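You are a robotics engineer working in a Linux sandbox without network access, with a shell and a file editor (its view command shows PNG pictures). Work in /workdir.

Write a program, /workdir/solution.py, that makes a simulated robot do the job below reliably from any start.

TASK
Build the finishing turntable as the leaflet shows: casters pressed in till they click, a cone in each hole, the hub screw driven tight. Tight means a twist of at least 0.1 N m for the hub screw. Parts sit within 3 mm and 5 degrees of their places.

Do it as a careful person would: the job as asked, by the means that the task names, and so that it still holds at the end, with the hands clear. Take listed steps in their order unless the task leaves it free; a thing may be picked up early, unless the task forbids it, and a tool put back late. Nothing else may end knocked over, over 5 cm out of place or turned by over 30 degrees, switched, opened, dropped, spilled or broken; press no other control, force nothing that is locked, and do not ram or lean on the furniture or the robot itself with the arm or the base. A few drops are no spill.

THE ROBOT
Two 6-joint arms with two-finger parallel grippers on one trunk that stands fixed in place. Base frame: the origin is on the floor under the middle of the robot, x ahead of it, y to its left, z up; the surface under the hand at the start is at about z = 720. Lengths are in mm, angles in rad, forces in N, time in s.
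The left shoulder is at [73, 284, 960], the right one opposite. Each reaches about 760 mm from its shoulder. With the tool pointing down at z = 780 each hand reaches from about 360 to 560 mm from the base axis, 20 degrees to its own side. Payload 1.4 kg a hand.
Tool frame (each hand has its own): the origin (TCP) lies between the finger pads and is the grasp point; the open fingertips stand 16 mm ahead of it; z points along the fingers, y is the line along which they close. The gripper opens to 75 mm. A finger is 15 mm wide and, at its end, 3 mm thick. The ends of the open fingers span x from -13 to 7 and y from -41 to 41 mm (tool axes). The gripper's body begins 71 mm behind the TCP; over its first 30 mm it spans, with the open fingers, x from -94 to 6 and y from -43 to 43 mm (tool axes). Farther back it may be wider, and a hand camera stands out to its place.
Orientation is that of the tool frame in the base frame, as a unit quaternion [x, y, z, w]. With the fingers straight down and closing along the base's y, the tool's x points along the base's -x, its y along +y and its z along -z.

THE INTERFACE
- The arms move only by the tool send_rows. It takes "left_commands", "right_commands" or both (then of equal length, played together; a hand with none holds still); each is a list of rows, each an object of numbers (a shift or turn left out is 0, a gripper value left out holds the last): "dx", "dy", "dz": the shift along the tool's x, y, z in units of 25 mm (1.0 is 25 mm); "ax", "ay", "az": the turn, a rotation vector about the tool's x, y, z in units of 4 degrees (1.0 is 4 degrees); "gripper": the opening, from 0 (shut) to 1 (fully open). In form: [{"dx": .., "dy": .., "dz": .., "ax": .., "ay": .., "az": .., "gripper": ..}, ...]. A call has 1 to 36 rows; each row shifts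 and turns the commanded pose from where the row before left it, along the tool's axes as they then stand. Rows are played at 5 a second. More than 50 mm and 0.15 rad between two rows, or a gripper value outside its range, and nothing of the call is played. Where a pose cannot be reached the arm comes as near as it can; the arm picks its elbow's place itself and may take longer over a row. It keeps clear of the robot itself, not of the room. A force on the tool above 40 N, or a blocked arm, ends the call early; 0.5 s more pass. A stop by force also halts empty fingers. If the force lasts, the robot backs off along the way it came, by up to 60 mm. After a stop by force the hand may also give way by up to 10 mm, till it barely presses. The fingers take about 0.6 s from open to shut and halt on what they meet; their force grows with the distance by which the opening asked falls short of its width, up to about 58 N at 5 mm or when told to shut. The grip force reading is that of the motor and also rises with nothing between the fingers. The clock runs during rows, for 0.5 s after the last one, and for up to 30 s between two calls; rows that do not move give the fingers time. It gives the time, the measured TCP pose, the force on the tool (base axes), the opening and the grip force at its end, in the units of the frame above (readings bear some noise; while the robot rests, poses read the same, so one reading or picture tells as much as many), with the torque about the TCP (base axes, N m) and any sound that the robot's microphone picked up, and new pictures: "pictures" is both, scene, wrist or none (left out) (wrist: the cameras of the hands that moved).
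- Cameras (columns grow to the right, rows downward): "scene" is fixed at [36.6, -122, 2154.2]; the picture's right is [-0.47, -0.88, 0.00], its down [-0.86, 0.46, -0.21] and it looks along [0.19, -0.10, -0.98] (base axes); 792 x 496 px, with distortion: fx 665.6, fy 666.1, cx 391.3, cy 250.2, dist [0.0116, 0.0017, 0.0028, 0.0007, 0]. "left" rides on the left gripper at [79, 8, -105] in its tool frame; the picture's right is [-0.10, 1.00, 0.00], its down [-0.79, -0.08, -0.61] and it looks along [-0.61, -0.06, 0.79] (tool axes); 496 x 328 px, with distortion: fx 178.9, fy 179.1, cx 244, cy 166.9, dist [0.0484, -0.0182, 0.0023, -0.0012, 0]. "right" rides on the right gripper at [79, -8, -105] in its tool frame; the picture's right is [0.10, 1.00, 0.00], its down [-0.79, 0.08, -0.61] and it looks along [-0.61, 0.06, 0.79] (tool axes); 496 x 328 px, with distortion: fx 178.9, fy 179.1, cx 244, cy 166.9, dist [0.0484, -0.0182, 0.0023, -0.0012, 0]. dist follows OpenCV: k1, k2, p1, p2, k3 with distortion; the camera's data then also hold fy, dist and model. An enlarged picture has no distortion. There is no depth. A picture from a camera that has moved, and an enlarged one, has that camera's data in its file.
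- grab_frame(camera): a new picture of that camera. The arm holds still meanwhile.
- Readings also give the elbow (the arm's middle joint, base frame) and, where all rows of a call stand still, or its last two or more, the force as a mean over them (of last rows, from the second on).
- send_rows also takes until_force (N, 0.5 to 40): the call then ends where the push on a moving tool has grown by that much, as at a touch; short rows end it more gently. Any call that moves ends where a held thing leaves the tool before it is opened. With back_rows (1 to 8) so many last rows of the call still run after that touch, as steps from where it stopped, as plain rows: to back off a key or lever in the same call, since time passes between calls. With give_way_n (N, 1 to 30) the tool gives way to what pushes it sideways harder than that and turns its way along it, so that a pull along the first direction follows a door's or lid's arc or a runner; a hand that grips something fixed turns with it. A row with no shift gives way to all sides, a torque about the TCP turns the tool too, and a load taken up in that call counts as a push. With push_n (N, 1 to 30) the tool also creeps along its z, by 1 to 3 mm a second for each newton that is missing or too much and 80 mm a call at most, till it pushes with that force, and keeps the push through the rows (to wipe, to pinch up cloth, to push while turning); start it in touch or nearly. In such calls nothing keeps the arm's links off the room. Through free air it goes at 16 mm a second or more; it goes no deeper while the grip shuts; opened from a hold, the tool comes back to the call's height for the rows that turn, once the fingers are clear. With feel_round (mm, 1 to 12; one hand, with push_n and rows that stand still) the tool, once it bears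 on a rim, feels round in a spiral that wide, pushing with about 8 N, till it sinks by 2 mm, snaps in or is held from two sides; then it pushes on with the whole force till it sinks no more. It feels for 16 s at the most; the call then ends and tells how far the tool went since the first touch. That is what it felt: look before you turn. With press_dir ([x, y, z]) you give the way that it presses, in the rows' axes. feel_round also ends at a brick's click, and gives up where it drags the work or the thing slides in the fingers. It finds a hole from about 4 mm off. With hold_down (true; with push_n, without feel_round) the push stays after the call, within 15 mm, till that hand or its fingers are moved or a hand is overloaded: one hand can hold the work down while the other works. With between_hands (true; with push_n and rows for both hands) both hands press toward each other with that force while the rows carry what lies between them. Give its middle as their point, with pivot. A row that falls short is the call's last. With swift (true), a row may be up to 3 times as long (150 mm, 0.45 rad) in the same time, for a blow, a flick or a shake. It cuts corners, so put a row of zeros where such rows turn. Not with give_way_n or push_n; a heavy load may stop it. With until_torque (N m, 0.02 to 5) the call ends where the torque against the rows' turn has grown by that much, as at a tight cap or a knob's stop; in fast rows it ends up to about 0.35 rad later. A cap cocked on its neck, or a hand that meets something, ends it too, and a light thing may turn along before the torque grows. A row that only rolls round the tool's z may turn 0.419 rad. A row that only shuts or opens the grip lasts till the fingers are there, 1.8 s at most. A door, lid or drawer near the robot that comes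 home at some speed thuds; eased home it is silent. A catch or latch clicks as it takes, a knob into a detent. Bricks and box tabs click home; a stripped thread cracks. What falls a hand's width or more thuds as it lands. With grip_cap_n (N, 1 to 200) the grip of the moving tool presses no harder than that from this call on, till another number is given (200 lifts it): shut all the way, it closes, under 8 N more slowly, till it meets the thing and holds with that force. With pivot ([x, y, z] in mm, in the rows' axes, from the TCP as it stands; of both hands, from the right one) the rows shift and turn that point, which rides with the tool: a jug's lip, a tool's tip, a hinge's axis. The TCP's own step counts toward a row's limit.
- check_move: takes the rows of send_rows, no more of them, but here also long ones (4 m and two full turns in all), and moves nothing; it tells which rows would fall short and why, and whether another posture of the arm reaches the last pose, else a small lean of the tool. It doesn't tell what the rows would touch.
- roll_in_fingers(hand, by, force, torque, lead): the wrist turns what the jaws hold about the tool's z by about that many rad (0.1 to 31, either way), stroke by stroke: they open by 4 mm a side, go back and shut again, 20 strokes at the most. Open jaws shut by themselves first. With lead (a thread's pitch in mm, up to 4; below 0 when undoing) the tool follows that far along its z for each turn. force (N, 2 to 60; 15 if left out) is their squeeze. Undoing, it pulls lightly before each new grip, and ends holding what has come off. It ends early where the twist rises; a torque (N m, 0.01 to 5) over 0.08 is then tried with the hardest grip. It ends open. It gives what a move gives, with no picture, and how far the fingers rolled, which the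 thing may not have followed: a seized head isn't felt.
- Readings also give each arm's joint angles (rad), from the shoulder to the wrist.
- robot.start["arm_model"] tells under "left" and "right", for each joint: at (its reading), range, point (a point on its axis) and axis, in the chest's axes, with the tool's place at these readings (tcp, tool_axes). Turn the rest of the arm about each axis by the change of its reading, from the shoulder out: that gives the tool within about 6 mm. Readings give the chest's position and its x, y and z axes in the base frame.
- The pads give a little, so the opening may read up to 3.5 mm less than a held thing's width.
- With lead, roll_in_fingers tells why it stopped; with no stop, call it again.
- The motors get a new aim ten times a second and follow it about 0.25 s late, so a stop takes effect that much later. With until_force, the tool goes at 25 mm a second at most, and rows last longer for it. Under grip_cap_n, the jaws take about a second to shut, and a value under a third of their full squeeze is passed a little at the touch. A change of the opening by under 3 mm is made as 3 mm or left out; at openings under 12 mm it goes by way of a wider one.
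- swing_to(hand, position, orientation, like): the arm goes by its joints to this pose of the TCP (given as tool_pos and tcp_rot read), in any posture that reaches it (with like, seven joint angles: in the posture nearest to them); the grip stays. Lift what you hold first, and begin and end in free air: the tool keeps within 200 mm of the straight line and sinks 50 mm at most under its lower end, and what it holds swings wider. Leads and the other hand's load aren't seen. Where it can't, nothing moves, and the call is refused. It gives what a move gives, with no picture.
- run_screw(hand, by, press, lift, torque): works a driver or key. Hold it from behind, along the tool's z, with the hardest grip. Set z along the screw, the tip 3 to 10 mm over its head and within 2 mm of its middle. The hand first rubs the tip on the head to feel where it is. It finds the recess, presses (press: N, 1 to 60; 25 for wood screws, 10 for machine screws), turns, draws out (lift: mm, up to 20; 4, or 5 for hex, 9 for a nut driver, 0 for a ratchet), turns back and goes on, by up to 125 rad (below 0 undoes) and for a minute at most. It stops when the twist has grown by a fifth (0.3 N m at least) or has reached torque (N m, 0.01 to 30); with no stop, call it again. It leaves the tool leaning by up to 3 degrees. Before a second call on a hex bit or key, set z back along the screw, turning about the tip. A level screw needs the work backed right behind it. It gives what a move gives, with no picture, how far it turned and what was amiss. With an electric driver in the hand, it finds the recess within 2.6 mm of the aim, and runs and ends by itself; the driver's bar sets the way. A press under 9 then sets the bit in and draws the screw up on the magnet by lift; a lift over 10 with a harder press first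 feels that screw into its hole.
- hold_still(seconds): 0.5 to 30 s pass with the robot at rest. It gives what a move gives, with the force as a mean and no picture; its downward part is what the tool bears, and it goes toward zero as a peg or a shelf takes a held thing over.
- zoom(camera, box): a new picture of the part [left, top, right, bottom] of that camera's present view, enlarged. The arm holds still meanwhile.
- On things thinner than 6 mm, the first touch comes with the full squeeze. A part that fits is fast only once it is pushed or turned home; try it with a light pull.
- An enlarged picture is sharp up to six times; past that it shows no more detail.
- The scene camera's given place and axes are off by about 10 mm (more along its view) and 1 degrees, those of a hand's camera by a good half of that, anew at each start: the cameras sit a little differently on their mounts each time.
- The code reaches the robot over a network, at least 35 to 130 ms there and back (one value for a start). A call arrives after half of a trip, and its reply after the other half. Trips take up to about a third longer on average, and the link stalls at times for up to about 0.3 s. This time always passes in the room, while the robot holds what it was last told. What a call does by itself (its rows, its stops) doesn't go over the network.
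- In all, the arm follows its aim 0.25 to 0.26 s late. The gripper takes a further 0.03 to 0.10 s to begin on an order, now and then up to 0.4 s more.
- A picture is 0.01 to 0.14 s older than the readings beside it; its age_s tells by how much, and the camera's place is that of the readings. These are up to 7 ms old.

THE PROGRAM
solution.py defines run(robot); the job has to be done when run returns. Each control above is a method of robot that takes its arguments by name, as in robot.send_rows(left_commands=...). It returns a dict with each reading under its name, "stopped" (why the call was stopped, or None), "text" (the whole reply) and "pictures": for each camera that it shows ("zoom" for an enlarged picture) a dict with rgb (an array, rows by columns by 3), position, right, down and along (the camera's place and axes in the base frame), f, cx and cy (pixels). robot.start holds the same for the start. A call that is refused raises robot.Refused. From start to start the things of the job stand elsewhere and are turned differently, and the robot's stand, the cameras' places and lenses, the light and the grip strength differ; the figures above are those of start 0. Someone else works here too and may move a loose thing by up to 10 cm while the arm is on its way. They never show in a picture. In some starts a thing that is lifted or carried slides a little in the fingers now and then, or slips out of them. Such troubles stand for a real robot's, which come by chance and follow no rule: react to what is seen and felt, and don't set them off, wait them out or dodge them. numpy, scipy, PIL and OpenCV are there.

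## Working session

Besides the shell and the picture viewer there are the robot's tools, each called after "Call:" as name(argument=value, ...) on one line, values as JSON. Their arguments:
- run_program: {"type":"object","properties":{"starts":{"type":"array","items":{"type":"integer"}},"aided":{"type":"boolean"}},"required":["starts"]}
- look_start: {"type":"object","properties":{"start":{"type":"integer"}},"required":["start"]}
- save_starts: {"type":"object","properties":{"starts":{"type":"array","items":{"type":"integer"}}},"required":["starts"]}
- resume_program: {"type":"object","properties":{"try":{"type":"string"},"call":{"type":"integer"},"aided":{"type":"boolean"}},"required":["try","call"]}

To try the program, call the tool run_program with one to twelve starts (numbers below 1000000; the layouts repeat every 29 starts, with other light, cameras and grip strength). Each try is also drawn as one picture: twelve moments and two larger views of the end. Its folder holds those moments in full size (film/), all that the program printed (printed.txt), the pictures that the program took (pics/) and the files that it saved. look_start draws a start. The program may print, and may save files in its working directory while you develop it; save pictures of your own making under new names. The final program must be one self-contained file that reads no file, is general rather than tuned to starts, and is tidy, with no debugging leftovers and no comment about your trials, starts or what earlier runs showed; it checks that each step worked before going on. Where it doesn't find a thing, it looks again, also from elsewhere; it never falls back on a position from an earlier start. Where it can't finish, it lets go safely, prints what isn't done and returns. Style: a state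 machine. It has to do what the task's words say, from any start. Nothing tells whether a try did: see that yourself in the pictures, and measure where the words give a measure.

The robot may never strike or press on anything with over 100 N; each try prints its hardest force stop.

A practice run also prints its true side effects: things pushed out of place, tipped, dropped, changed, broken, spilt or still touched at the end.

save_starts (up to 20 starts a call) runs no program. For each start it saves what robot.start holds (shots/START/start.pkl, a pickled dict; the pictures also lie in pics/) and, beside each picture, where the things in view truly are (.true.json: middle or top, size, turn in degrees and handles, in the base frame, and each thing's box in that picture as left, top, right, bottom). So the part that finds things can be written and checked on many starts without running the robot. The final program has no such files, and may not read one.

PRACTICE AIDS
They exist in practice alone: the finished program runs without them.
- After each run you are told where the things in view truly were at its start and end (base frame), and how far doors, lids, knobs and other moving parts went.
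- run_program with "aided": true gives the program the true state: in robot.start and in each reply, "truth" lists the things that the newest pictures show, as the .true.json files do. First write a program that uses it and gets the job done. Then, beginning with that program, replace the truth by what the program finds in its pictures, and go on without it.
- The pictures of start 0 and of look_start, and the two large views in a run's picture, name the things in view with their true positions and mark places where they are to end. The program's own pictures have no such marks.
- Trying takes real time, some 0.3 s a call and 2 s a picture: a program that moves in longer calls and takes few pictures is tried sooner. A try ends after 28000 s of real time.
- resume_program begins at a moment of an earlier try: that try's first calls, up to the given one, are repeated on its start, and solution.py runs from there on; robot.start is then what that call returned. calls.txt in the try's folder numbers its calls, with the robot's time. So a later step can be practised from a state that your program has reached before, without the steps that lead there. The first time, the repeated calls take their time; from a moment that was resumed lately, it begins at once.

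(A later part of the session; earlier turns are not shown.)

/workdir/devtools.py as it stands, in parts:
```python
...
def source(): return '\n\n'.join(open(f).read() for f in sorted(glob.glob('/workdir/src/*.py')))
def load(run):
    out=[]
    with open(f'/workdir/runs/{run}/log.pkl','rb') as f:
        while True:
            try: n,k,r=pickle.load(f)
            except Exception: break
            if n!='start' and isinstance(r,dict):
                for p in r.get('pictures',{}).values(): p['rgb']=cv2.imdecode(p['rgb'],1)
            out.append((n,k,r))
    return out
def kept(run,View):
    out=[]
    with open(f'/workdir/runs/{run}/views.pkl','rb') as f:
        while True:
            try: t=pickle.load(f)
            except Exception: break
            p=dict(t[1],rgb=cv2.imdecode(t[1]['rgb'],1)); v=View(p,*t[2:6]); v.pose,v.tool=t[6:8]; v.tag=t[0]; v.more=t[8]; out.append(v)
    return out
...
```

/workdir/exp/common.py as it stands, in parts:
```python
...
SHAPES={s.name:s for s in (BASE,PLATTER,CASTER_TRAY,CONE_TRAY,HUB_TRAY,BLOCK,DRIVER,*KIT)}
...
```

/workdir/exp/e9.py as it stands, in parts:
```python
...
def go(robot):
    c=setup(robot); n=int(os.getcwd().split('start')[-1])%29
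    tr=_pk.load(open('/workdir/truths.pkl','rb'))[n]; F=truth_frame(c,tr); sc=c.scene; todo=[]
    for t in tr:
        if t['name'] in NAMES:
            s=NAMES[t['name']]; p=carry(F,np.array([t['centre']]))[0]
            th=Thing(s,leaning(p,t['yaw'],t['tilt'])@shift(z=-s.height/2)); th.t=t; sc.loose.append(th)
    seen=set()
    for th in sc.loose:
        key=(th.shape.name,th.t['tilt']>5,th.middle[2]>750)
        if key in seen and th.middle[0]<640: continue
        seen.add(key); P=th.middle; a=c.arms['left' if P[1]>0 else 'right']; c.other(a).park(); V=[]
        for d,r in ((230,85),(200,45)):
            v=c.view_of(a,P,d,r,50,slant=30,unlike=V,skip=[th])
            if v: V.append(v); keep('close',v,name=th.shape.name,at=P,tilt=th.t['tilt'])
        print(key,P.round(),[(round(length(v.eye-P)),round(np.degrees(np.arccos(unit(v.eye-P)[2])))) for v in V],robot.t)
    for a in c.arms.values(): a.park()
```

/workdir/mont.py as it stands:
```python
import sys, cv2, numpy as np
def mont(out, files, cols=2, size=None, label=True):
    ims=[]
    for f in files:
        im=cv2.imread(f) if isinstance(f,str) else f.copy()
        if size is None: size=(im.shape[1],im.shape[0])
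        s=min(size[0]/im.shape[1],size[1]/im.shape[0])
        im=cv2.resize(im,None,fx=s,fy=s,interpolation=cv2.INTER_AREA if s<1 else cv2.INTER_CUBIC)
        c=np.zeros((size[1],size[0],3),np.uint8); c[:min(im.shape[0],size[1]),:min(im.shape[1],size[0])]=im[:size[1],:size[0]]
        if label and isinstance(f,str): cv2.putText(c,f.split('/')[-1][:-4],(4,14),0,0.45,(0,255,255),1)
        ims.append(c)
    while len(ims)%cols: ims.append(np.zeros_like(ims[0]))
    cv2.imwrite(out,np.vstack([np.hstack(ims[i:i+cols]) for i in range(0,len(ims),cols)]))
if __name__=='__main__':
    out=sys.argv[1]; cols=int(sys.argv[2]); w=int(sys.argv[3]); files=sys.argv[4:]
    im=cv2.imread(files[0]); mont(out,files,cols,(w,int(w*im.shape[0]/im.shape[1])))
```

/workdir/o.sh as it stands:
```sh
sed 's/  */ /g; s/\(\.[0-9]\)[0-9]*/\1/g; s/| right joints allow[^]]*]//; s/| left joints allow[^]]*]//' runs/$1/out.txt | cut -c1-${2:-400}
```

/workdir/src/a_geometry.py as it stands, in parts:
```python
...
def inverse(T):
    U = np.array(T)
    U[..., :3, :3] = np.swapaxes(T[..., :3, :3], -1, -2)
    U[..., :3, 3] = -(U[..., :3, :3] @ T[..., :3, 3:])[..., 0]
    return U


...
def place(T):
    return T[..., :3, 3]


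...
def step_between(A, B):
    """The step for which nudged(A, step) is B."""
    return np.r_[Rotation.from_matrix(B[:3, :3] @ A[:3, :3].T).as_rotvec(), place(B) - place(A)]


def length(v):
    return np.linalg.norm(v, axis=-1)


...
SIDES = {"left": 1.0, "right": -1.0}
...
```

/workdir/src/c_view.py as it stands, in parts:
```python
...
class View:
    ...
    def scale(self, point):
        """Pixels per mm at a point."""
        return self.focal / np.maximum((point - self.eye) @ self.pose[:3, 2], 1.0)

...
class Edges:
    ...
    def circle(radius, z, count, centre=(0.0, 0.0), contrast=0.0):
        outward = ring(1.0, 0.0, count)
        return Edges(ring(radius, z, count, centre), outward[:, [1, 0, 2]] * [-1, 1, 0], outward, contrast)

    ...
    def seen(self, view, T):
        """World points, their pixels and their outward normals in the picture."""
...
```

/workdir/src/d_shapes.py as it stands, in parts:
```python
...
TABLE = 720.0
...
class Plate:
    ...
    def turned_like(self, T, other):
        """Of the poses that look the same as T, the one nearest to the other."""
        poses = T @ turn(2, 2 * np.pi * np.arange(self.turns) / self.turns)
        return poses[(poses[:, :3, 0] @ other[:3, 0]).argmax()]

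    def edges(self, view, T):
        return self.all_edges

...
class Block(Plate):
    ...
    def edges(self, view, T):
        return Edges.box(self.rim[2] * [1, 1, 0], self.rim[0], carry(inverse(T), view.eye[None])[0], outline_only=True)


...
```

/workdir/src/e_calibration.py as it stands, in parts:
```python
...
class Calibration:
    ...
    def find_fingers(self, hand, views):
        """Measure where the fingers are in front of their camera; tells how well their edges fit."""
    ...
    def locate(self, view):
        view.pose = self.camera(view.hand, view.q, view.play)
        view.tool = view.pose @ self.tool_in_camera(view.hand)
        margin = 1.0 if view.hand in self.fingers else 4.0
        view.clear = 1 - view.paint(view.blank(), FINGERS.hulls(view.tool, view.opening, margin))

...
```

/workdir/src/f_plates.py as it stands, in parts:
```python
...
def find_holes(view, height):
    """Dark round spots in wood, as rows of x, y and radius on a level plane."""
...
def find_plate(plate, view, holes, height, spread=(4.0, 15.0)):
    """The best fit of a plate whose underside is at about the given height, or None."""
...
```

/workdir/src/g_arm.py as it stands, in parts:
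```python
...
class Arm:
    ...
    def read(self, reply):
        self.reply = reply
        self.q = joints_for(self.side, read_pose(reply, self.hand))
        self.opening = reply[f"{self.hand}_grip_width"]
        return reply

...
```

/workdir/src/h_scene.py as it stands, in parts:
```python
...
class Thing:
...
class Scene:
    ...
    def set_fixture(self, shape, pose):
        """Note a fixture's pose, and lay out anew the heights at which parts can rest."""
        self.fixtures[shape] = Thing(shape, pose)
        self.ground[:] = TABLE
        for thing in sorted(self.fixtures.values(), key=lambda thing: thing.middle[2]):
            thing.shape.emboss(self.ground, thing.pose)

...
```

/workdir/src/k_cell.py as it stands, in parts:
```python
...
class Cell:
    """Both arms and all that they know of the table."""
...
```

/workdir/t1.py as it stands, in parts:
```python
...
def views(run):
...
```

View /workdir/view/a.png

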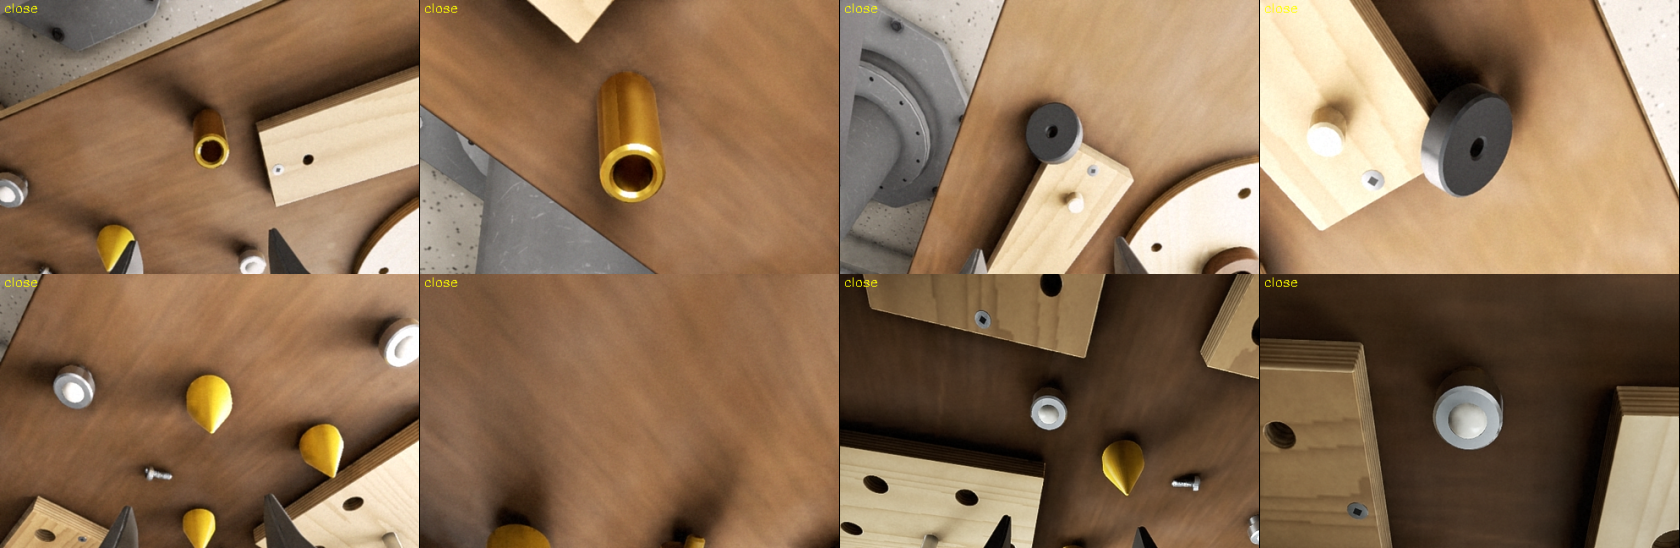

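Call:
run_program(starts=[0,2,4,9,14,17,18,22,25,26], aided=true)

```text
start 0: the program ran to its end; ended at 157 s after 80 calls; force stops 0; side effects: none; picture: runs/014_start0/film.png
truly, at the start (base frame, mm): turntable base middle [307.0, -278.0, 753.0], turned -97.0 degrees; bronze sleeve middle [296.0, -105.0, 743.0], turned -159.0 degrees; turntable platter middle [468.0, 76.0, 734.0], turned 76.0 degrees; hub washer middle [234.0, -39.0, 724.0], turned 177.0 degrees; painting cone middle [497.0, -128.0, 743.0], turned -64.0 degrees; painting cone middle [590.0, -493.0, 730.0], turned 121.0 degrees; painting cone middle [595.0, -528.0, 743.0], turned 140.0 degrees; painting cone middle [568.0, -197.0, 743.0], turned 105.0 degrees; painting cone middle [507.0, -596.0, 743.0], turned 40.0 degrees; painting cone middle [340.0, -625.0, 743.0], turned 41.0 degrees; ball caster middle [307.0, -571.0, 732.0], turned -16.0 degrees; ball caster middle [412.0, -153.0, 732.0], turned 96.0 degrees; ball caster middle [458.0, -255.0, 732.0], turned 107.0 degrees; ball caster middle [445.0, -327.0, 732.0], turned 103.0 degrees; ball caster middle [499.0, -281.0, 732.0], turned 5.0 degrees; ball caster middle [227.0, -523.0, 732.0], turned -143.0 degrees
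truly, at the end (base frame, mm): turntable base middle [307.0, -278.0, 753.0], turned -97.0 degrees; bronze sleeve middle [296.0, -105.0, 743.0], turned -159.0 degrees; turntable platter middle [468.0, 76.0, 734.0], turned 76.0 degrees; hub washer middle [234.0, -39.0, 724.0], turned 177.0 degrees; painting cone middle [497.0, -128.0, 743.0], turned -64.0 degrees; painting cone middle [590.0, -493.0, 730.0], turned 121.0 degrees; painting cone middle [595.0, -528.0, 743.0], turned 140.0 degrees; painting cone middle [568.0, -197.0, 743.0], turned 105.0 degrees; painting cone middle [507.0, -596.0, 743.0], turned 40.0 degrees; painting cone middle [340.0, -625.0, 743.0], turned 41.0 degrees; ball caster middle [307.0, -571.0, 732.0], turned -16.0 degrees; ball caster middle [412.0, -153.0, 732.0], turned 96.0 degrees; ball caster middle [458.0, -255.0, 732.0], turned 107.0 degrees; ball caster middle [445.0, -327.0, 732.0], turned 103.0 degrees; ball caster middle [499.0, -281.0, 732.0], turned 5.0 degrees; ball caster middle [227.0, -523.0, 732.0], turned -143.0 degrees

start 2: the program ran to its end; ended at 169 s after 80 calls; force stops 0; side effects: none; picture: runs/014_start2/film.png
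truly, at the start (base frame, mm): turntable base middle [455.0, 69.0, 753.0], turned -91.0 degrees; bronze sleeve middle [337.0, 405.0, 729.0], turned -70.0 degrees; turntable platter middle [505.0, 361.0, 734.0], turned 43.0 degrees; hub washer middle [282.0, 163.0, 724.0], turned 170.0 degrees; painting cone middle [603.0, 4.0, 743.0], turned -29.0 degrees; painting cone middle [299.0, -59.0, 743.0], turned 72.0 degrees; painting cone middle [238.0, -130.0, 743.0], turned 19.0 degrees; painting cone middle [493.0, -52.0, 743.0], turned 25.0 degrees; painting cone middle [595.0, 166.0, 743.0], turned 93.0 degrees; painting cone middle [520.0, -292.0, 743.0], turned 166.0 degrees; ball caster middle [350.0, -354.0, 732.0], turned -135.0 degrees; ball caster middle [392.0, -78.0, 732.0], turned 44.0 degrees; ball caster middle [608.0, -196.0, 732.0], turned -18.0 degrees; ball caster middle [668.0, -162.0, 732.0], turned -30.0 degrees; ball caster middle [293.0, 85.0, 732.0], turned -100.0 degrees; ball caster middle [228.0, -42.0, 732.0], turned 110.0 degrees
truly, at the end (base frame, mm): turntable base middle [469.0, 119.0, 753.0], turned -87.0 degrees; bronze sleeve middle [337.0, 405.0, 729.0], turned -70.0 degrees; turntable platter middle [505.0, 361.0, 734.0], turned 43.0 degrees; hub washer middle [282.0, 163.0, 724.0], turned 170.0 degrees; painting cone middle [603.0, 4.0, 743.0], turned -29.0 degrees; painting cone middle [299.0, -59.0, 743.0], turned 72.0 degrees; painting cone middle [238.0, -130.0, 743.0], turned 19.0 degrees; painting cone middle [493.0, -52.0, 743.0], turned 25.0 degrees; painting cone middle [595.0, 166.0, 743.0], turned 93.0 degrees; painting cone middle [520.0, -292.0, 743.0], turned 166.0 degrees; ball caster middle [350.0, -354.0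, 732.0], turned -135.0 degrees; ball caster middle [392.0, -78.0, 732.0], turned 44.0 degrees; ball caster middle [608.0, -196.0, 732.0], turned -18.0 degrees; ball caster middle [668.0, -162.0, 732.0], turned -30.0 degrees; ball caster middle [293.0, 85.0, 732.0], turned -100.0 degrees; ball caster middle [228.0, -42.0, 732.0], turned 110.0 degrees

start 4: the program ran to its end; ended at 168 s after 85 calls; force stops 0; side effects: none; picture: runs/014_start4/film.png
truly, at the start (base frame, mm): turntable base middle [539.0, -131.0, 753.0], turned 88.0 degrees; bronze sleeve middle [320.0, 202.0, 743.0], turned 74.0 degrees; turntable platter middle [566.0, 181.0, 734.0], turned 65.0 degrees; hub washer middle [302.0, -182.0, 724.0], turned -29.0 degrees; painting cone middle [450.0, -520.0, 743.0], turned -2.0 degrees; painting cone middle [440.0, -445.0, 743.0], turned -20.0 degrees; painting cone middle [658.0, -504.0, 743.0], turned 15.0 degrees; painting cone middle [304.0, -245.0, 743.0], turned -112.0 degrees; painting cone middle [489.0, -240.0, 740.0], turned 111.0 degrees; painting cone middle [598.0, -342.0, 740.0], turned 96.0 degrees; ball caster middle [411.0, -238.0, 732.0], turned -70.0 degrees; ball caster middle [418.0, -185.0, 732.0], turned -138.0 degrees; ball caster middle [544.0, -471.0, 732.0], turned -149.0 degrees; ball caster middle [327.0, -506.0, 732.0], turned -64.0 degrees; ball caster middle [342.0, -112.0, 732.0], turned -119.0 degrees; ball caster middle [293.0, -434.0, 732.0], turned -69.0 degrees
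truly, at the end (base frame, mm): turntable base middle [539.0, -131.0, 753.0], turned 88.0 degrees; bronze sleeve middle [320.0, 202.0, 743.0], turned 74.0 degrees; turntable platter middle [566.0, 181.0, 734.0], turned 65.0 degrees; hub washer middle [302.0, -182.0, 724.0], turned -29.0 degrees; painting cone middle [450.0, -520.0, 743.0], turned -2.0 degrees; painting cone middle [440.0, -445.0, 743.0], turned -20.0 degrees; painting cone middle [658.0, -504.0, 743.0], turned 15.0 degrees; painting cone middle [304.0, -245.0, 743.0], turned -112.0 degrees; painting cone middle [489.0, -240.0, 740.0], turned 111.0 degrees; painting cone middle [598.0, -342.0, 740.0], turned 96.0 degrees; ball caster middle [411.0, -238.0, 732.0], turned -70.0 degrees; ball caster middle [418.0, -185.0, 732.0], turned -138.0 degrees; ball caster middle [544.0, -471.0, 732.0], turned -149.0 degrees; ball caster middle [327.0, -506.0, 732.0], turned -64.0 degrees; ball caster middle [342.0, -112.0, 732.0], turned -119.0 degrees; ball caster middle [293.0, -434.0, 732.0], turned -69.0 degrees

start 9: the program ran to its end; ended at 173 s after 84 calls; force stops 0; side effects: none; picture: runs/014_start9/film.png
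truly, at the start (base frame, mm): turntable base middle [541.0, -92.0, 753.0], turned -101.0 degrees; bronze sleeve middle [412.0, 231.0, 743.0], turned 57.0 degrees; turntable platter middle [556.0, 165.0, 734.0], turned -86.0 degrees; hub washer middle [373.0, -76.0, 724.0], turned 78.0 degrees; painting cone middle [533.0, -212.0, 730.0], turned 151.0 degrees; painting cone middle [331.0, -332.0, 743.0], turned -64.0 degrees; painting cone middle [333.0, -223.0, 743.0], turned 178.0 degrees; painting cone middle [604.0, -497.0, 730.0], turned -15.0 degrees; painting cone middle [597.0, -250.0, 743.0], turned 121.0 degrees; painting cone middle [399.0, -208.0, 743.0], turned 42.0 degrees; ball caster middle [341.0, -278.0, 731.0], turned 105.0 degrees; ball caster middle [494.0, -331.0, 732.0], turned -40.0 degrees; ball caster middle [437.0, -490.0, 732.0], turned -170.0 degrees; ball caster middle [367.0, -128.0, 732.0], turned -153.0 degrees; ball caster middle [482.0, -261.0, 732.0], turned -141.0 degrees; ball caster middle [482.0, -418.0, 732.0], turned -167.0 degrees
truly, at the end (base frame, mm): turntable base middle [541.0, -92.0, 753.0], turned -101.0 degrees; bronze sleeve middle [412.0, 231.0, 743.0], turned 57.0 degrees; turntable platter middle [556.0, 165.0, 734.0], turned -86.0 degrees; hub washer middle [373.0, -76.0, 724.0], turned 78.0 degrees; painting cone middle [533.0, -212.0, 730.0], turned 151.0 degrees; painting cone middle [331.0, -332.0, 743.0], turned -64.0 degrees; painting cone middle [333.0, -223.0, 743.0], turned 178.0 degrees; painting cone middle [604.0, -497.0, 730.0], turned -15.0 degrees; painting cone middle [597.0, -250.0, 743.0], turned 121.0 degrees; painting cone middle [399.0, -208.0, 743.0], turned 42.0 degrees; ball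 caster middle [341.0, -278.0, 731.0], turned 105.0 degrees; ball caster middle [494.0, -331.0, 732.0], turned -40.0 degrees; ball caster middle [437.0, -490.0, 732.0], turned -170.0 degrees; ball caster middle [367.0, -128.0, 732.0], turned -153.0 degrees; ball caster middle [482.0, -261.0, 732.0], turned -141.0 degrees; ball caster middle [482.0, -418.0, 732.0], turned -167.0 degrees

start 14: the program ran to its end; ended at 161 s after 80 calls; force stops 0; side effects: none; picture: runs/014_start14/film.png
truly, at the start (base frame, mm): turntable base middle [447.0, 30.0, 753.0], turned -90.0 degrees; bronze sleeve middle [513.0, 211.0, 743.0], turned -127.0 degrees; turntable platter middle [446.0, 354.0, 734.0], turned 95.0 degrees; hub washer middle [323.0, 44.0, 724.0], turned -68.0 degrees; painting cone middle [462.0, 187.0, 743.0], turned -107.0 degrees; painting cone middle [387.0, -143.0, 743.0], turned 21.0 degrees; painting cone middle [593.0, -23.0, 743.0], turned 74.0 degrees; painting cone middle [367.0, -340.0, 743.0], turned 162.0 degrees; painting cone middle [571.0, -261.0, 743.0], turned 155.0 degrees; painting cone middle [382.0, -88.0, 743.0], turned -25.0 degrees; ball caster middle [242.0, -220.0, 731.0], turned -66.0 degrees; ball caster middle [682.0, -217.0, 732.0], turned 118.0 degrees; ball caster middle [317.0, -324.0, 732.0], turned -64.0 degrees; ball caster middle [272.0, 13.0, 732.0], turned 168.0 degrees; ball caster middle [402.0, -241.0, 732.0], turned 99.0 degrees; ball caster middle [296.0, -74.0, 732.0], turned -173.0 degrees
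truly, at the end (base frame, mm): turntable base middle [447.0, 30.0, 753.0], turned -90.0 degrees; bronze sleeve middle [513.0, 211.0, 743.0], turned -127.0 degrees; turntable platter middle [446.0, 354.0, 734.0], turned 95.0 degrees; hub washer middle [323.0, 44.0, 724.0], turned -68.0 degrees; painting cone middle [462.0, 187.0, 743.0], turned -107.0 degrees; painting cone middle [387.0, -143.0, 743.0], turned 21.0 degrees; painting cone middle [593.0, -23.0, 743.0], turned 74.0 degrees; painting cone middle [367.0, -340.0, 743.0], turned 162.0 degrees; painting cone middle [571.0, -261.0, 743.0], turned 155.0 degrees; painting cone middle [382.0, -88.0, 743.0], turned -25.0 degrees; ball caster middle [242.0, -220.0, 731.0], turned -66.0 degrees; ball caster middle [682.0, -217.0, 732.0], turned 118.0 degrees; ball caster middle [317.0, -324.0, 732.0], turned -64.0 degrees; ball caster middle [272.0, 13.0, 732.0], turned 168.0 degrees; ball caster middle [402.0, -241.0, 732.0], turned 99.0 degrees; ball caster middle [296.0, -74.0, 732.0], turned -173.0 degrees

start 17: the program ran to its end; ended at 169 s after 82 calls; force stops 0; side effects: none; picture: runs/014_start17/film.png
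truly, at the start (base frame, mm): turntable base middle [440.0, -305.0, 753.0], turned -88.0 degrees; bronze sleeve middle [226.0, -106.0, 743.0], turned -77.0 degrees; turntable platter middle [483.0, -27.0, 734.0], turned -111.0 degrees; hub washer middle [236.0, -18.0, 724.0], turned -32.0 degrees; painting cone middle [637.0, -608.0, 743.0], turned -16.0 degrees; painting cone middle [211.0, -555.0, 730.0], turned -82.0 degrees; painting cone middle [612.0, -672.0, 743.0], turned -37.0 degrees; painting cone middle [346.0, -679.0, 743.0], turned 176.0 degrees; painting cone middle [427.0, -691.0, 743.0], turned -29.0 degrees; painting cone middle [305.0, -433.0, 743.0], turned 91.0 degrees; ball caster middle [519.0, -452.0, 732.0], turned 90.0 degrees; ball caster middle [303.0, -239.0, 732.0], turned 15.0 degrees; ball caster middle [275.0, -669.0, 732.0], turned -130.0 degrees; ball caster middle [258.0, -381.0, 732.0], turned -157.0 degrees; ball caster middle [390.0, -606.0, 732.0], turned 92.0 degrees; ball caster middle [380.0, -435.0, 732.0], turned -162.0 degrees
truly, at the end (base frame, mm): turntable base middle [440.0, -305.0, 753.0], turned -88.0 degrees; bronze sleeve middle [226.0, -106.0, 743.0], turned -77.0 degrees; turntable platter middle [483.0, -27.0, 734.0], turned -111.0 degrees; hub washer middle [236.0, -18.0, 724.0], turned -32.0 degrees; painting cone middle [637.0, -608.0, 743.0], turned -16.0 degrees; painting cone middle [211.0, -555.0, 730.0], turned -82.0 degrees; painting cone middle [612.0, -672.0, 743.0], turned -37.0 degrees; painting cone middle [346.0, -679.0, 743.0], turned 176.0 degrees; painting cone middle [427.0, -691.0, 743.0], turned -29.0 degrees; painting cone middle [305.0, -433.0, 743.0], turned 91.0 degrees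; ball caster middle [519.0, -452.0, 732.0], turned 90.0 degrees; ball caster middle [303.0, -239.0, 732.0], turned 15.0 degrees; ball caster middle [275.0, -669.0, 732.0], turned -130.0 degrees; ball caster middle [258.0, -381.0, 732.0], turned -157.0 degrees; ball caster middle [390.0, -606.0, 732.0], turned 92.0 degrees; ball caster middle [380.0, -435.0, 732.0], turned -162.0 degrees

start 18: the program ran to its end; ended at 165 s after 80 calls; force stops 0; side effects: none; picture: runs/014_start18/film.png
truly, at the start (base frame, mm): turntable base middle [507.0, -53.0, 753.0], turned -92.0 degrees; bronze sleeve middle [395.0, 201.0, 729.0], turned 84.0 degrees; turntable platter middle [535.0, 187.0, 734.0], turned -109.0 degrees; hub washer middle [287.0, 117.0, 724.0], turned 121.0 degrees; painting cone middle [328.0, 7.0, 743.0], turned 135.0 degrees; painting cone middle [291.0, -81.0, 743.0], turned 93.0 degrees; painting cone middle [427.0, -189.0, 743.0], turned 95.0 degrees; painting cone middle [310.0, -160.0, 743.0], turned -22.0 degrees; painting cone middle [560.0, -194.0, 743.0], turned -148.0 degrees; painting cone middle [638.0, -164.0, 743.0], turned -57.0 degrees; ball caster middle [282.0, -219.0, 732.0], turned 82.0 degrees; ball caster middle [683.0, -348.0, 732.0], turned 84.0 degrees; ball caster middle [523.0, -425.0, 732.0], turned -23.0 degrees; ball caster middle [456.0, -465.0, 732.0], turned -70.0 degrees; ball caster middle [366.0, -93.0, 732.0], turned -126.0 degrees; ball caster middle [368.0, -434.0, 732.0], turned -33.0 degrees
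truly, at the end (base frame, mm): turntable base middle [507.0, -53.0, 753.0], turned -92.0 degrees; bronze sleeve middle [395.0, 201.0, 729.0], turned 84.0 degrees; turntable platter middle [535.0, 187.0, 734.0], turned -109.0 degrees; hub washer middle [287.0, 117.0, 724.0], turned 121.0 degrees; painting cone middle [328.0, 7.0, 743.0], turned 135.0 degrees; painting cone middle [291.0, -81.0, 743.0], turned 93.0 degrees; painting cone middle [427.0, -189.0, 743.0], turned 95.0 degrees; painting cone middle [310.0, -160.0, 743.0], turned -22.0 degrees; painting cone middle [560.0, -194.0, 743.0], turned -148.0 degrees; painting cone middle [638.0, -164.0, 743.0], turned -57.0 degrees; ball caster middle [282.0, -219.0, 732.0], turned 82.0 degrees; ball caster middle [683.0, -348.0, 732.0], turned 84.0 degrees; ball caster middle [523.0, -425.0, 732.0], turned -23.0 degrees; ball caster middle [456.0, -465.0, 732.0], turned -70.0 degrees; ball caster middle [366.0, -93.0, 732.0], turned -126.0 degrees; ball caster middle [368.0, -434.0, 732.0], turned -33.0 degrees

start 22: the program ran to its end; ended at 170 s after 81 calls; force stops 0; side effects: none; picture: runs/014_start22/film.png
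truly, at the start (base frame, mm): turntable base middle [476.0, 87.0, 753.0], turned -90.0 degrees; bronze sleeve middle [408.0, 219.0, 743.0], turned -39.0 degrees; turntable platter middle [452.0, 391.0, 734.0], turned 6.0 degrees; hub washer middle [266.0, 225.0, 742.0], turned 8.0 degrees; painting cone middle [327.0, 100.0, 743.0], turned -114.0 degrees; painting cone middle [280.0, -300.0, 743.0], turned 55.0 degrees; painting cone middle [392.0, -326.0, 743.0], turned -106.0 degrees; painting cone middle [545.0, -42.0, 743.0], turned 38.0 degrees; painting cone middle [605.0, -290.0, 743.0], turned 168.0 degrees; painting cone middle [275.0, 28.0, 743.0], turned -168.0 degrees; ball caster middle [257.0, -32.0, 732.0], turned 113.0 degrees; ball caster middle [411.0, -47.0, 732.0], turned -164.0 degrees; ball caster middle [675.0, -178.0, 732.0], turned -71.0 degrees; ball caster middle [612.0, 7.0, 732.0], turned 101.0 degrees; ball caster middle [278.0, 79.0, 732.0], turned 82.0 degrees; ball caster middle [375.0, -175.0, 732.0], turned 179.0 degrees
truly, at the end (base frame, mm): turntable base middle [441.0, 84.0, 753.0], turned -90.0 degrees; bronze sleeve middle [408.0, 219.0, 743.0], turned -39.0 degrees; turntable platter middle [452.0, 391.0, 734.0], turned 6.0 degrees; hub washer middle [266.0, 225.0, 742.0], turned 8.0 degrees; painting cone middle [327.0, 100.0, 743.0], turned -114.0 degrees; painting cone middle [280.0, -300.0, 743.0], turned 55.0 degrees; painting cone middle [392.0, -326.0, 743.0], turned -106.0 degrees; painting cone middle [545.0, -42.0, 743.0], turned 38.0 degrees; painting cone middle [605.0, -290.0, 743.0], turned 168.0 degrees; painting cone middle [275.0, 28.0, 743.0], turned -168.0 degrees; ball caster middle [257.0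, -32.0, 732.0], turned 113.0 degrees; ball caster middle [411.0, -47.0, 732.0], turned -164.0 degrees; ball caster middle [675.0, -178.0, 732.0], turned -71.0 degrees; ball caster middle [612.0, 7.0, 732.0], turned 101.0 degrees; ball caster middle [278.0, 79.0, 732.0], turned 82.0 degrees; ball caster middle [375.0, -175.0, 732.0], turned 179.0 degrees

start 25: the program ran to its end; ended at 190 s after 87 calls; force stops 0; side effects: none; picture: runs/014_start25/film.png
truly, at the start (base frame, mm): turntable base middle [425.0, -241.0, 753.0], turned 179.0 degrees; bronze sleeve middle [289.0, -134.0, 743.0], turned -158.0 degrees; turntable platter middle [500.0, 38.0, 734.0], turned -128.0 degrees; hub washer middle [230.0, 24.0, 724.0], turned 45.0 degrees; painting cone middle [418.0, -615.0, 743.0], turned 113.0 degrees; painting cone middle [347.0, -600.0, 743.0], turned -30.0 degrees; painting cone middle [666.0, -548.0, 743.0], turned -45.0 degrees; painting cone middle [248.0, -245.0, 743.0], turned 15.0 degrees; painting cone middle [384.0, -456.0, 743.0], turned -88.0 degrees; painting cone middle [503.0, -343.0, 739.0], turned 166.0 degrees; ball caster middle [464.0, -619.0, 732.0], turned 9.0 degrees; ball caster middle [232.0, -421.0, 732.0], turned 162.0 degrees; ball caster middle [564.0, -636.0, 732.0], turned -68.0 degrees; ball caster middle [417.0, -565.0, 732.0], turned -84.0 degrees; ball caster middle [599.0, -309.0, 732.0], turned -101.0 degrees; ball caster middle [298.0, -323.0, 732.0], turned -63.0 degrees
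truly, at the end (base frame, mm): turntable base middle [425.0, -241.0, 753.0], turned 179.0 degrees; bronze sleeve middle [289.0, -134.0, 743.0], turned -158.0 degrees; turntable platter middle [500.0, 38.0, 734.0], turned -128.0 degrees; hub washer middle [230.0, 24.0, 724.0], turned 45.0 degrees; painting cone middle [418.0, -615.0, 743.0], turned 113.0 degrees; painting cone middle [347.0, -600.0, 743.0], turned -30.0 degrees; painting cone middle [666.0, -548.0, 743.0], turned -45.0 degrees; painting cone middle [248.0, -245.0, 743.0], turned 15.0 degrees; painting cone middle [384.0, -456.0, 743.0], turned -88.0 degrees; painting cone middle [503.0, -343.0, 739.0], turned 166.0 degrees; ball caster middle [464.0, -619.0, 732.0], turned 9.0 degrees; ball caster middle [232.0, -421.0, 732.0], turned 162.0 degrees; ball caster middle [564.0, -636.0, 732.0], turned -68.0 degrees; ball caster middle [417.0, -565.0, 732.0], turned -84.0 degrees; ball caster middle [599.0, -309.0, 732.0], turned -101.0 degrees; ball caster middle [298.0, -323.0, 732.0], turned -63.0 degrees

start 26: the program ran to its end; ended at 188 s after 92 calls; force stops 0; side effects: none; picture: runs/014_start26/film.png
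truly, at the start (base frame, mm): turntable base middle [496.0, 93.0, 753.0], turned 94.0 degrees; bronze sleeve middle [236.0, 265.0, 743.0], turned 173.0 degrees; turntable platter middle [483.0, 401.0, 734.0], turned 179.0 degrees; hub washer middle [294.0, 259.0, 742.0], turned -88.0 degrees; painting cone middle [352.0, -298.0, 743.0], turned -152.0 degrees; painting cone middle [330.0, -21.0, 730.0], turned 67.0 degrees; painting cone middle [288.0, 75.0, 743.0], turned -44.0 degrees; painting cone middle [506.0, -215.0, 753.0], turned -138.0 degrees; painting cone middle [282.0, 10.0, 743.0], turned 40.0 degrees; painting cone middle [638.0, -261.0, 743.0], turned 64.0 degrees; ball caster middle [507.0, -299.0, 732.0], turned -152.0 degrees; ball caster middle [686.0, -172.0, 732.0], turned 8.0 degrees; ball caster middle [393.0, -172.0, 732.0], turned -75.0 degrees; ball caster middle [332.0, 129.0, 732.0], turned -135.0 degrees; ball caster middle [387.0, -78.0, 732.0], turned 104.0 degrees; ball caster middle [279.0, -53.0, 732.0], turned -156.0 degrees
truly, at the end (base frame, mm): turntable base middle [496.0, 93.0, 753.0], turned 94.0 degrees; bronze sleeve middle [236.0, 265.0, 743.0], turned 173.0 degrees; turntable platter middle [483.0, 401.0, 734.0], turned 179.0 degrees; hub washer middle [294.0, 259.0, 742.0], turned -88.0 degrees; painting cone middle [352.0, -298.0, 743.0], turned -152.0 degrees; painting cone middle [330.0, -21.0, 730.0], turned 67.0 degrees; painting cone middle [288.0, 75.0, 743.0], turned -44.0 degrees; painting cone middle [506.0, -215.0, 753.0], turned -138.0 degrees; painting cone middle [282.0, 10.0, 743.0], turned 40.0 degrees; painting cone middle [638.0, -261.0, 743.0], turned 64.0 degrees; ball caster middle [507.0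, -299.0, 732.0], turned -152.0 degrees; ball caster middle [686.0, -172.0, 732.0], turned 8.0 degrees; ball caster middle [393.0, -172.0, 732.0], turned -75.0 degrees; ball caster middle [332.0, 129.0, 732.0], turned -135.0 degrees; ball caster middle [387.0, -78.0, 732.0], turned 104.0 degrees; ball caster middle [279.0, -53.0, 732.0], turned -156.0 degrees
```

```bash
cd /workdir; awk 'NR%4==0' /tmp/mon.txt | tr '\n' ';'; echo; for r in runs/014*; do echo "${r#runs/014_} $(stat -c %y $r/cell.pkl | cut -c12-19) $(stat -c %y $r/out.txt | cut -c12-19) $(sh o.sh ${r#runs/} | grep -E 'calibrated|Error|Trouble')"; done
```

```text
23:09:02 0 1910 2.89;23:11:02 0 1464 1.82;
start0 23:10:20 23:11:10 calibrated 96.4 19.0 [l0l1r2r1r3r0r3r0r1r2l1l2r1r1r1r1] [1.6 1.0 0.9] [13.9 20.0 7.8] wall -787.0 6
start14 23:10:13 23:11:07 calibrated 96.1 21.7 [l0l1l0l0l2l3r3r0r2r2r0r3l0l0l0l0r0r0r0] [ 0.2 0.2 20.0] [6.9 5.2 1.3] wall -523.0 7
start17 23:10:15 23:11:14 calibrated 98.7 21.9 [l0l1r2r3r0r1r0l0l2l0l0l0r0r0r2r0r0] [0.1 0.1 0.0] [0.2 0.4 0.4] wall -851.0 7
start18 23:09:46 23:10:47 calibrated 100.1 19.9 [l0l1l0l1l0l2l3r3r2r0r3r0r2r2r0r2r0r3l0l0l0l3l0r0r0r2r0] [0.3 0.6 0.1] [0.5 0.5 0.5] wall -631.0 6
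start2 23:09:59 23:10:59 calibrated 103.5 24.7 [l0l1l0l2l3r3r0r2r2r0r2r0r3l0l3l0l0l0r0r0r0r0] [ 0.2 0.5 18.7] [5.5 5.2 0.7] wall -483.0 7
start22 23:09:50 23:10:55 calibrated 98.5 23.6 [l0l1l2l1l0l3r3r0r1r1r0r1r0r3l0l0l0l0r0r0r0r0] [0.1 0.2 0.0] [8.9 0.5 0.8] wall -483.0 7
start25 23:10:20 23:11:33 calibrated 94.4 19.2 [l0l1r2r3r0r1r0r3r2l0l0l0l3l0r0r0r2r0r0] [0.3 0.5 0.1] [0.5 0.6 0.9] wall -771.0 7
start26 23:10:14 23:11:29 calibrated 98.9 22.7 [l0l1l2l0l3r3r0r2r0r2r0r3l0l0l3l0l0r0r0r0r0] [0.1 0.1 0.0] [0.3 0.3 0.3] wall -483.0 7
start4 23:10:11 23:11:14 calibrated 96.8 22.1 [l0l1l0l2r2r0r0r2r2r2r3l0l2l0l0r0r0r2r0] [0.4 0.7 0.2] [8.3 8.0 3.9 ] wall -687.0 6
start9 23:09:50 23:10:56 calibrated 102.3 20.8 [l0l0l1l0r2r0r0r3r0r0r2r3r2l0l0l2l0l0l2r0r0r0] [0.1 0.3 0.1] [12.4 12.9 4.5] wall -667.0 7
```

```bash
cd /workdir
cat > data.py <<'E'
from devtools import *
exec(source())
import pickle as _pk,time as _time,os,sys
exec(open('/workdir/exp/common.py').read())
class Fake: pass
def start_of(run):
    with open(f'/workdir/runs/{run}/log.pkl','rb') as f: return pickle.load(f)[2]
def blank_cell(run):
    r=Fake(); r.start=start_of(run); return Cell(r)
def load_cell(run,name='cell.pkl'):
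    c=blank_cell(run); cal=c.calibration; sc=c.scene
    cal.values,cal.fingers,_,fx,lo,fi,sc.crowded,sc.clutter,sc.wall=pickle.load(open(f'/workdir/runs/{run}/{name}','rb'))
    for n,T in fx: sc.set_fixture(SHAPES[n],T)
    sc.loose=[Thing(SHAPES[n],T) for n,T in lo]; sc.fitted=[Thing(SHAPES[n],T) for n,T in fi]
    return c
RUNS=['013_start11']+sorted(os.path.basename(r) for r in glob.glob('/workdir/runs/014*'))
TRUTH=pickle.load(open('/workdir/truths.pkl','rb'))
def draw(v,things,k=1,col=(255,255,0)):
    im=cv2.resize(np.ascontiguousarray(v.rgb[...,::-1]),None,fx=k,fy=k)
    for t in things:
        if v.scale(t.middle)<50:
            for u in t.shape.edges(v,t.pose).seen(v,t.pose)[1]:
                if abs(u).max()<3000: cv2.circle(im,tuple(np.rint((u+.5)*k-.5).astype(int)),1,col,-1)
    return im
E
cat > t7.py <<'E'
from data import *
ims=[]
for run in ['014_start0','014_start14','014_start4','014_start9']:
    c=load_cell(run); cal=c.calibration; V=[v for v in kept(run,View) if v.tag=='survey']
    for i,v in enumerate(V):
        cal.locate(v); H=find_holes(v,TABLE+18)
        for p in c.HOLED:
            f=find_plate(p,v,H,TABLE)
            if f:
                T=c.scene.fixtures[p].pose; s=step_between(T,p.turned_like(f.pose,T))
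                if length(s[3:])>4 or length(s[:3])>.03:
                    print(run,i,v.hand,p.name,np.degrees(s[:3]),s[3:],round(f.support,2),round(f.in_sight,2)); ims.append(draw(v,[Thing(p,f.pose)]))
mont('view/a.png',ims[:12],4,(420,274))
E
python t7.py
```

```text
014_start0 10 left base [-1.58  2.96 -2.05] [ 3.15  5.14 -4.5 ] 0.97 0.66
014_start0 12 right caster tray [-1.16  1.72 -0.26] [-0.38 -1.99 -4.11] 0.96 0.89
014_start0 13 right base [-1.07  1.96  0.3 ] [ 0.6   2.05 -6.23] 0.97 0.76
014_start0 19 right platter [-0.43  2.28  0.03] [-2.08 -3.07  9.09] 0.96 0.61
014_start0 20 right cone tray [-0.17  1.64 -0.31] [-3.32  2.08  5.37] 0.95 0.74
014_start0 21 right platter [-0.22  1.85  0.05] [-1.63 -3.77  3.4 ] 0.98 0.82
014_start0 22 right base [-0.64  1.91  0.06] [-1.27  5.56 -2.46] 0.92 0.95
014_start0 22 right caster tray [-0.36  1.58 -0.36] [-2.48  1.   -3.12] 0.97 0.94
014_start0 24 left base [ 1.17  0.54 -2.18] [-17.23 -11.35   5.82] 0.94 0.77
014_start0 27 left caster tray [-0.36 -0.32 -2.12] [-41.28  -9.49  19.59] 0.91 1.0
014_start0 27 left cone tray [-0.34 -0.34 -1.97] [-46.71 -14.63  21.26] 0.9 1.0
014_start0 28 right base [0.45 1.2  0.16] [20.6  -6.22 15.78] 0.89 0.87
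014_start0 29 right base [-3.14 -0.69  0.06] [-41.32  37.28  10.01] 0.95 0.81
014_start0 30 right base [ 2.12 -0.17  0.18] [ -7.89 -52.61  15.51] 0.94 0.93
014_start0 31 right base [ 1.59 -0.92  0.18] [-19.43 -47.94  -6.9 ] 0.87 0.95
014_start14 10 left caster tray [-0.46 -0.43 -0.16] [ 3.73 -2.44  4.46] 0.82 0.67
014_start14 26 left base [-0.16 -0.14 -0.16] [ 0.65 -1.73  3.87] 0.94 1.0
014_start4 6 left base [ 0.03 -0.37  0.02] [ 3.87  8.58 -1.9 ] 0.93 0.97
014_start4 24 left base [ 0.66 -0.76  0.14] [ -7.48 -19.01   2.49] 0.92 0.98
014_start4 24 left cone tray [ 0.79 -0.88  0.2 ] [ -6.92 -17.93  -0.7 ] 0.94 0.63
014_start4 25 left base [ 1.25 -3.18  0.9 ] [-33.4  -24.12  14.71] 0.81 0.98
014_start4 26 left base [0.07 0.8  0.3 ] [10.98  4.04  8.05] 0.95 1.0
014_start9 17 right base [0.04 0.45 0.18] [ 0.5  -0.71  4.86] 0.95 0.86
014_start9 17 right cone tray [-0.16  0.32  0.14] [ 1.13 -0.93  4.51] 0.96 0.63
014_start9 28 right base [-0.12  0.55  0.08] [-9.78 20.2  -3.45] 0.95 0.83
014_start9 29 right base [-0.46  0.3   0.27] [ -0.92 -35.98  13.58] 0.87 0.78
014_start9 30 right base [-0.63  1.13  0.09] [-59.94  44.25  12.4 ] 0.93 0.95
```

View /workdir/view/a.png

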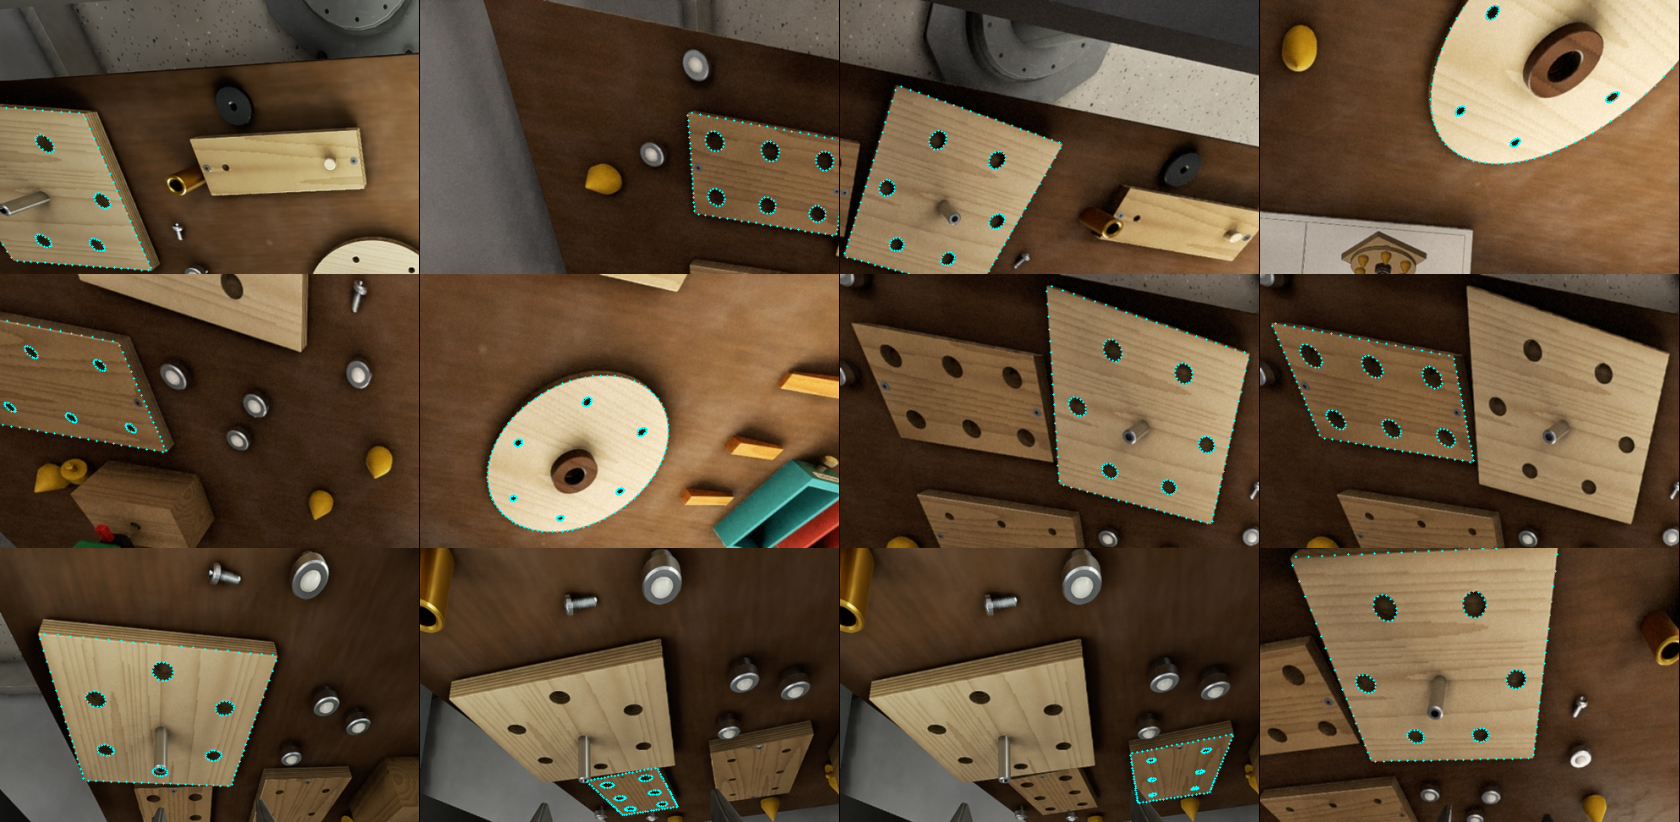

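```bash
cd /workdir && cat > t7.py <<'E'
from data import *
ims=[]
for run in ['014_start0','014_start4','014_start9','014_start17','014_start25']:
    c=load_cell(run); cal=c.calibration; V=[v for v in kept(run,View) if v.tag=='survey']
    for h in SIDES:
        print(run,h,'final',cal.fingers[h],'mount',cal.values[h][27:],np.degrees(cal.values[h][24:27]),'nominal',place(inverse(cal.nominal[h])))
        c2=blank_cell(run).calibration
        for name,W in (('sweep',[v for v in V[:24] if v.hand==h][-9:]),('study',[v for v in V[24:] if v.hand==h])):
            c2=blank_cell(run).calibration; s=c2.find_fingers(h,W); print('    ',name,round(s,2),c2.fingers[h],[round(v.opening) for v in W][-4:])
E
python t7.py
```

```text
014_start0 left final [ 22.23 -26.32  86.48] mount [-43.83 -24.93  19.79] [0.43 0.24 0.21] nominal [  0.83  -1.54 131.73]
     sweep 0.19 [ 14.75 -16.94 106.58] [75, 75, 75, 75]
     study 0.83 [  4.22   3.62 140.14] [42, 20, 68, 75]
014_start0 right final [ -5.6  -18.36  75.22] mount [-44.73  10.62  30.93] [0.75 1.69 0.38] nominal [  1.02  -0.32 130.83]
     sweep 0.22 [  4.   -11.35 102.5 ] [75, 75, 75, 75]
     study 0.73 [  6.8    2.11 137.84] [42, 20, 68, 75]
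014_start4 left final [12.9  -8.43 83.42] mount [-33.42 -16.1   31.3 ] [0.02 1.62 0.05] nominal [ -0.34  -1.53 131.78]
     sweep 0.16 [ 14.35 -13.84 102.68] [75, 75, 75, 75]
     study 0.8 [  3.11  -0.07 137.55] [42, 20, 68, 75]
014_start4 right final [  0.36   1.25 118.04] mount [-5.76  0.2  11.79] [-0.11 -0.21  0.07] nominal [  0.17  -0.84 130.48]
     sweep 0.21 [  5.69 -11.9   99.55] [75, 75, 75, 75]
     study 0.8 [  0.34   1.16 118.17] [42, 20, 68, 75]
014_start9 left final [ -0.83  -4.57 125.33] mount [-5.81 -0.13  4.13] [ 0.22 -0.33 -0.05] nominal [ -0.82  -1.65 131.61]
     sweep 0.92 [  0.97  -5.21 131.51] [75, 75, 75, 75]
     study 0.83 [ -0.82  -4.57 125.31] [42, 20, 68, 75]
014_start9 right final [ -6.46 -15.54  78.57] mount [-39.58   9.66  30.32] [-0.3   0.11  0.11] nominal [ -0.18  -1.39 130.12]
     sweep 0.19 [  3.74 -14.13 106.99] [75, 75, 75, 75]
     study 0.82 [  1.72  -1.8  140.01] [42, 20, 68, 75]
014_start17 left final [ -0.31  -4.17 116.31] mount [-9.67 -1.19 10.91] [ 0.03 -0.81 -0.18] nominal [ -0.71  -1.16 131.97]
     sweep 0.9 [  3.49  -6.46 128.51] [75, 75, 75, 75]
     study 0.78 [ -0.28  -4.17 116.28] [42, 20, 68, 75]
014_start17 right final [ -0.33  -5.93 124.47] mount [-6.35  0.87  2.08] [-0.03 -0.41 -0.16] nominal [ -0.98  -0.72 130.86]
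     sweep 0.81 [ -1.84  -7.32 130.12] [75, 75, 75, 75]
     study 0.81 [ -0.32  -5.9  124.43] [42, 20, 68, 75]
014_start25 left final [ -3.34  -2.64 137.6 ] mount [ 3.04  2.66 -5.85] [-0.29  0.09  0.09] nominal [ -0.34  -1.5  131.3 ]
     sweep 0.0 [ -4.95  -2.37 132.36] [75, 75, 75, 75]
     study 0.83 [ -3.33  -2.66 137.61] [42, 20, 68, 75]
014_start25 right final [  0.67   1.11 133.37] mount [ 3.24  0.8  -1.51] [0.67 0.32 0.05] nominal [  0.4   -0.96 130.75]
     sweep 0.29 [-12.92 -13.65 141.91] [75, 75, 75, 75]
     study 0.79 [  0.7    1.11 133.34] [42, 20, 68, 75]
```

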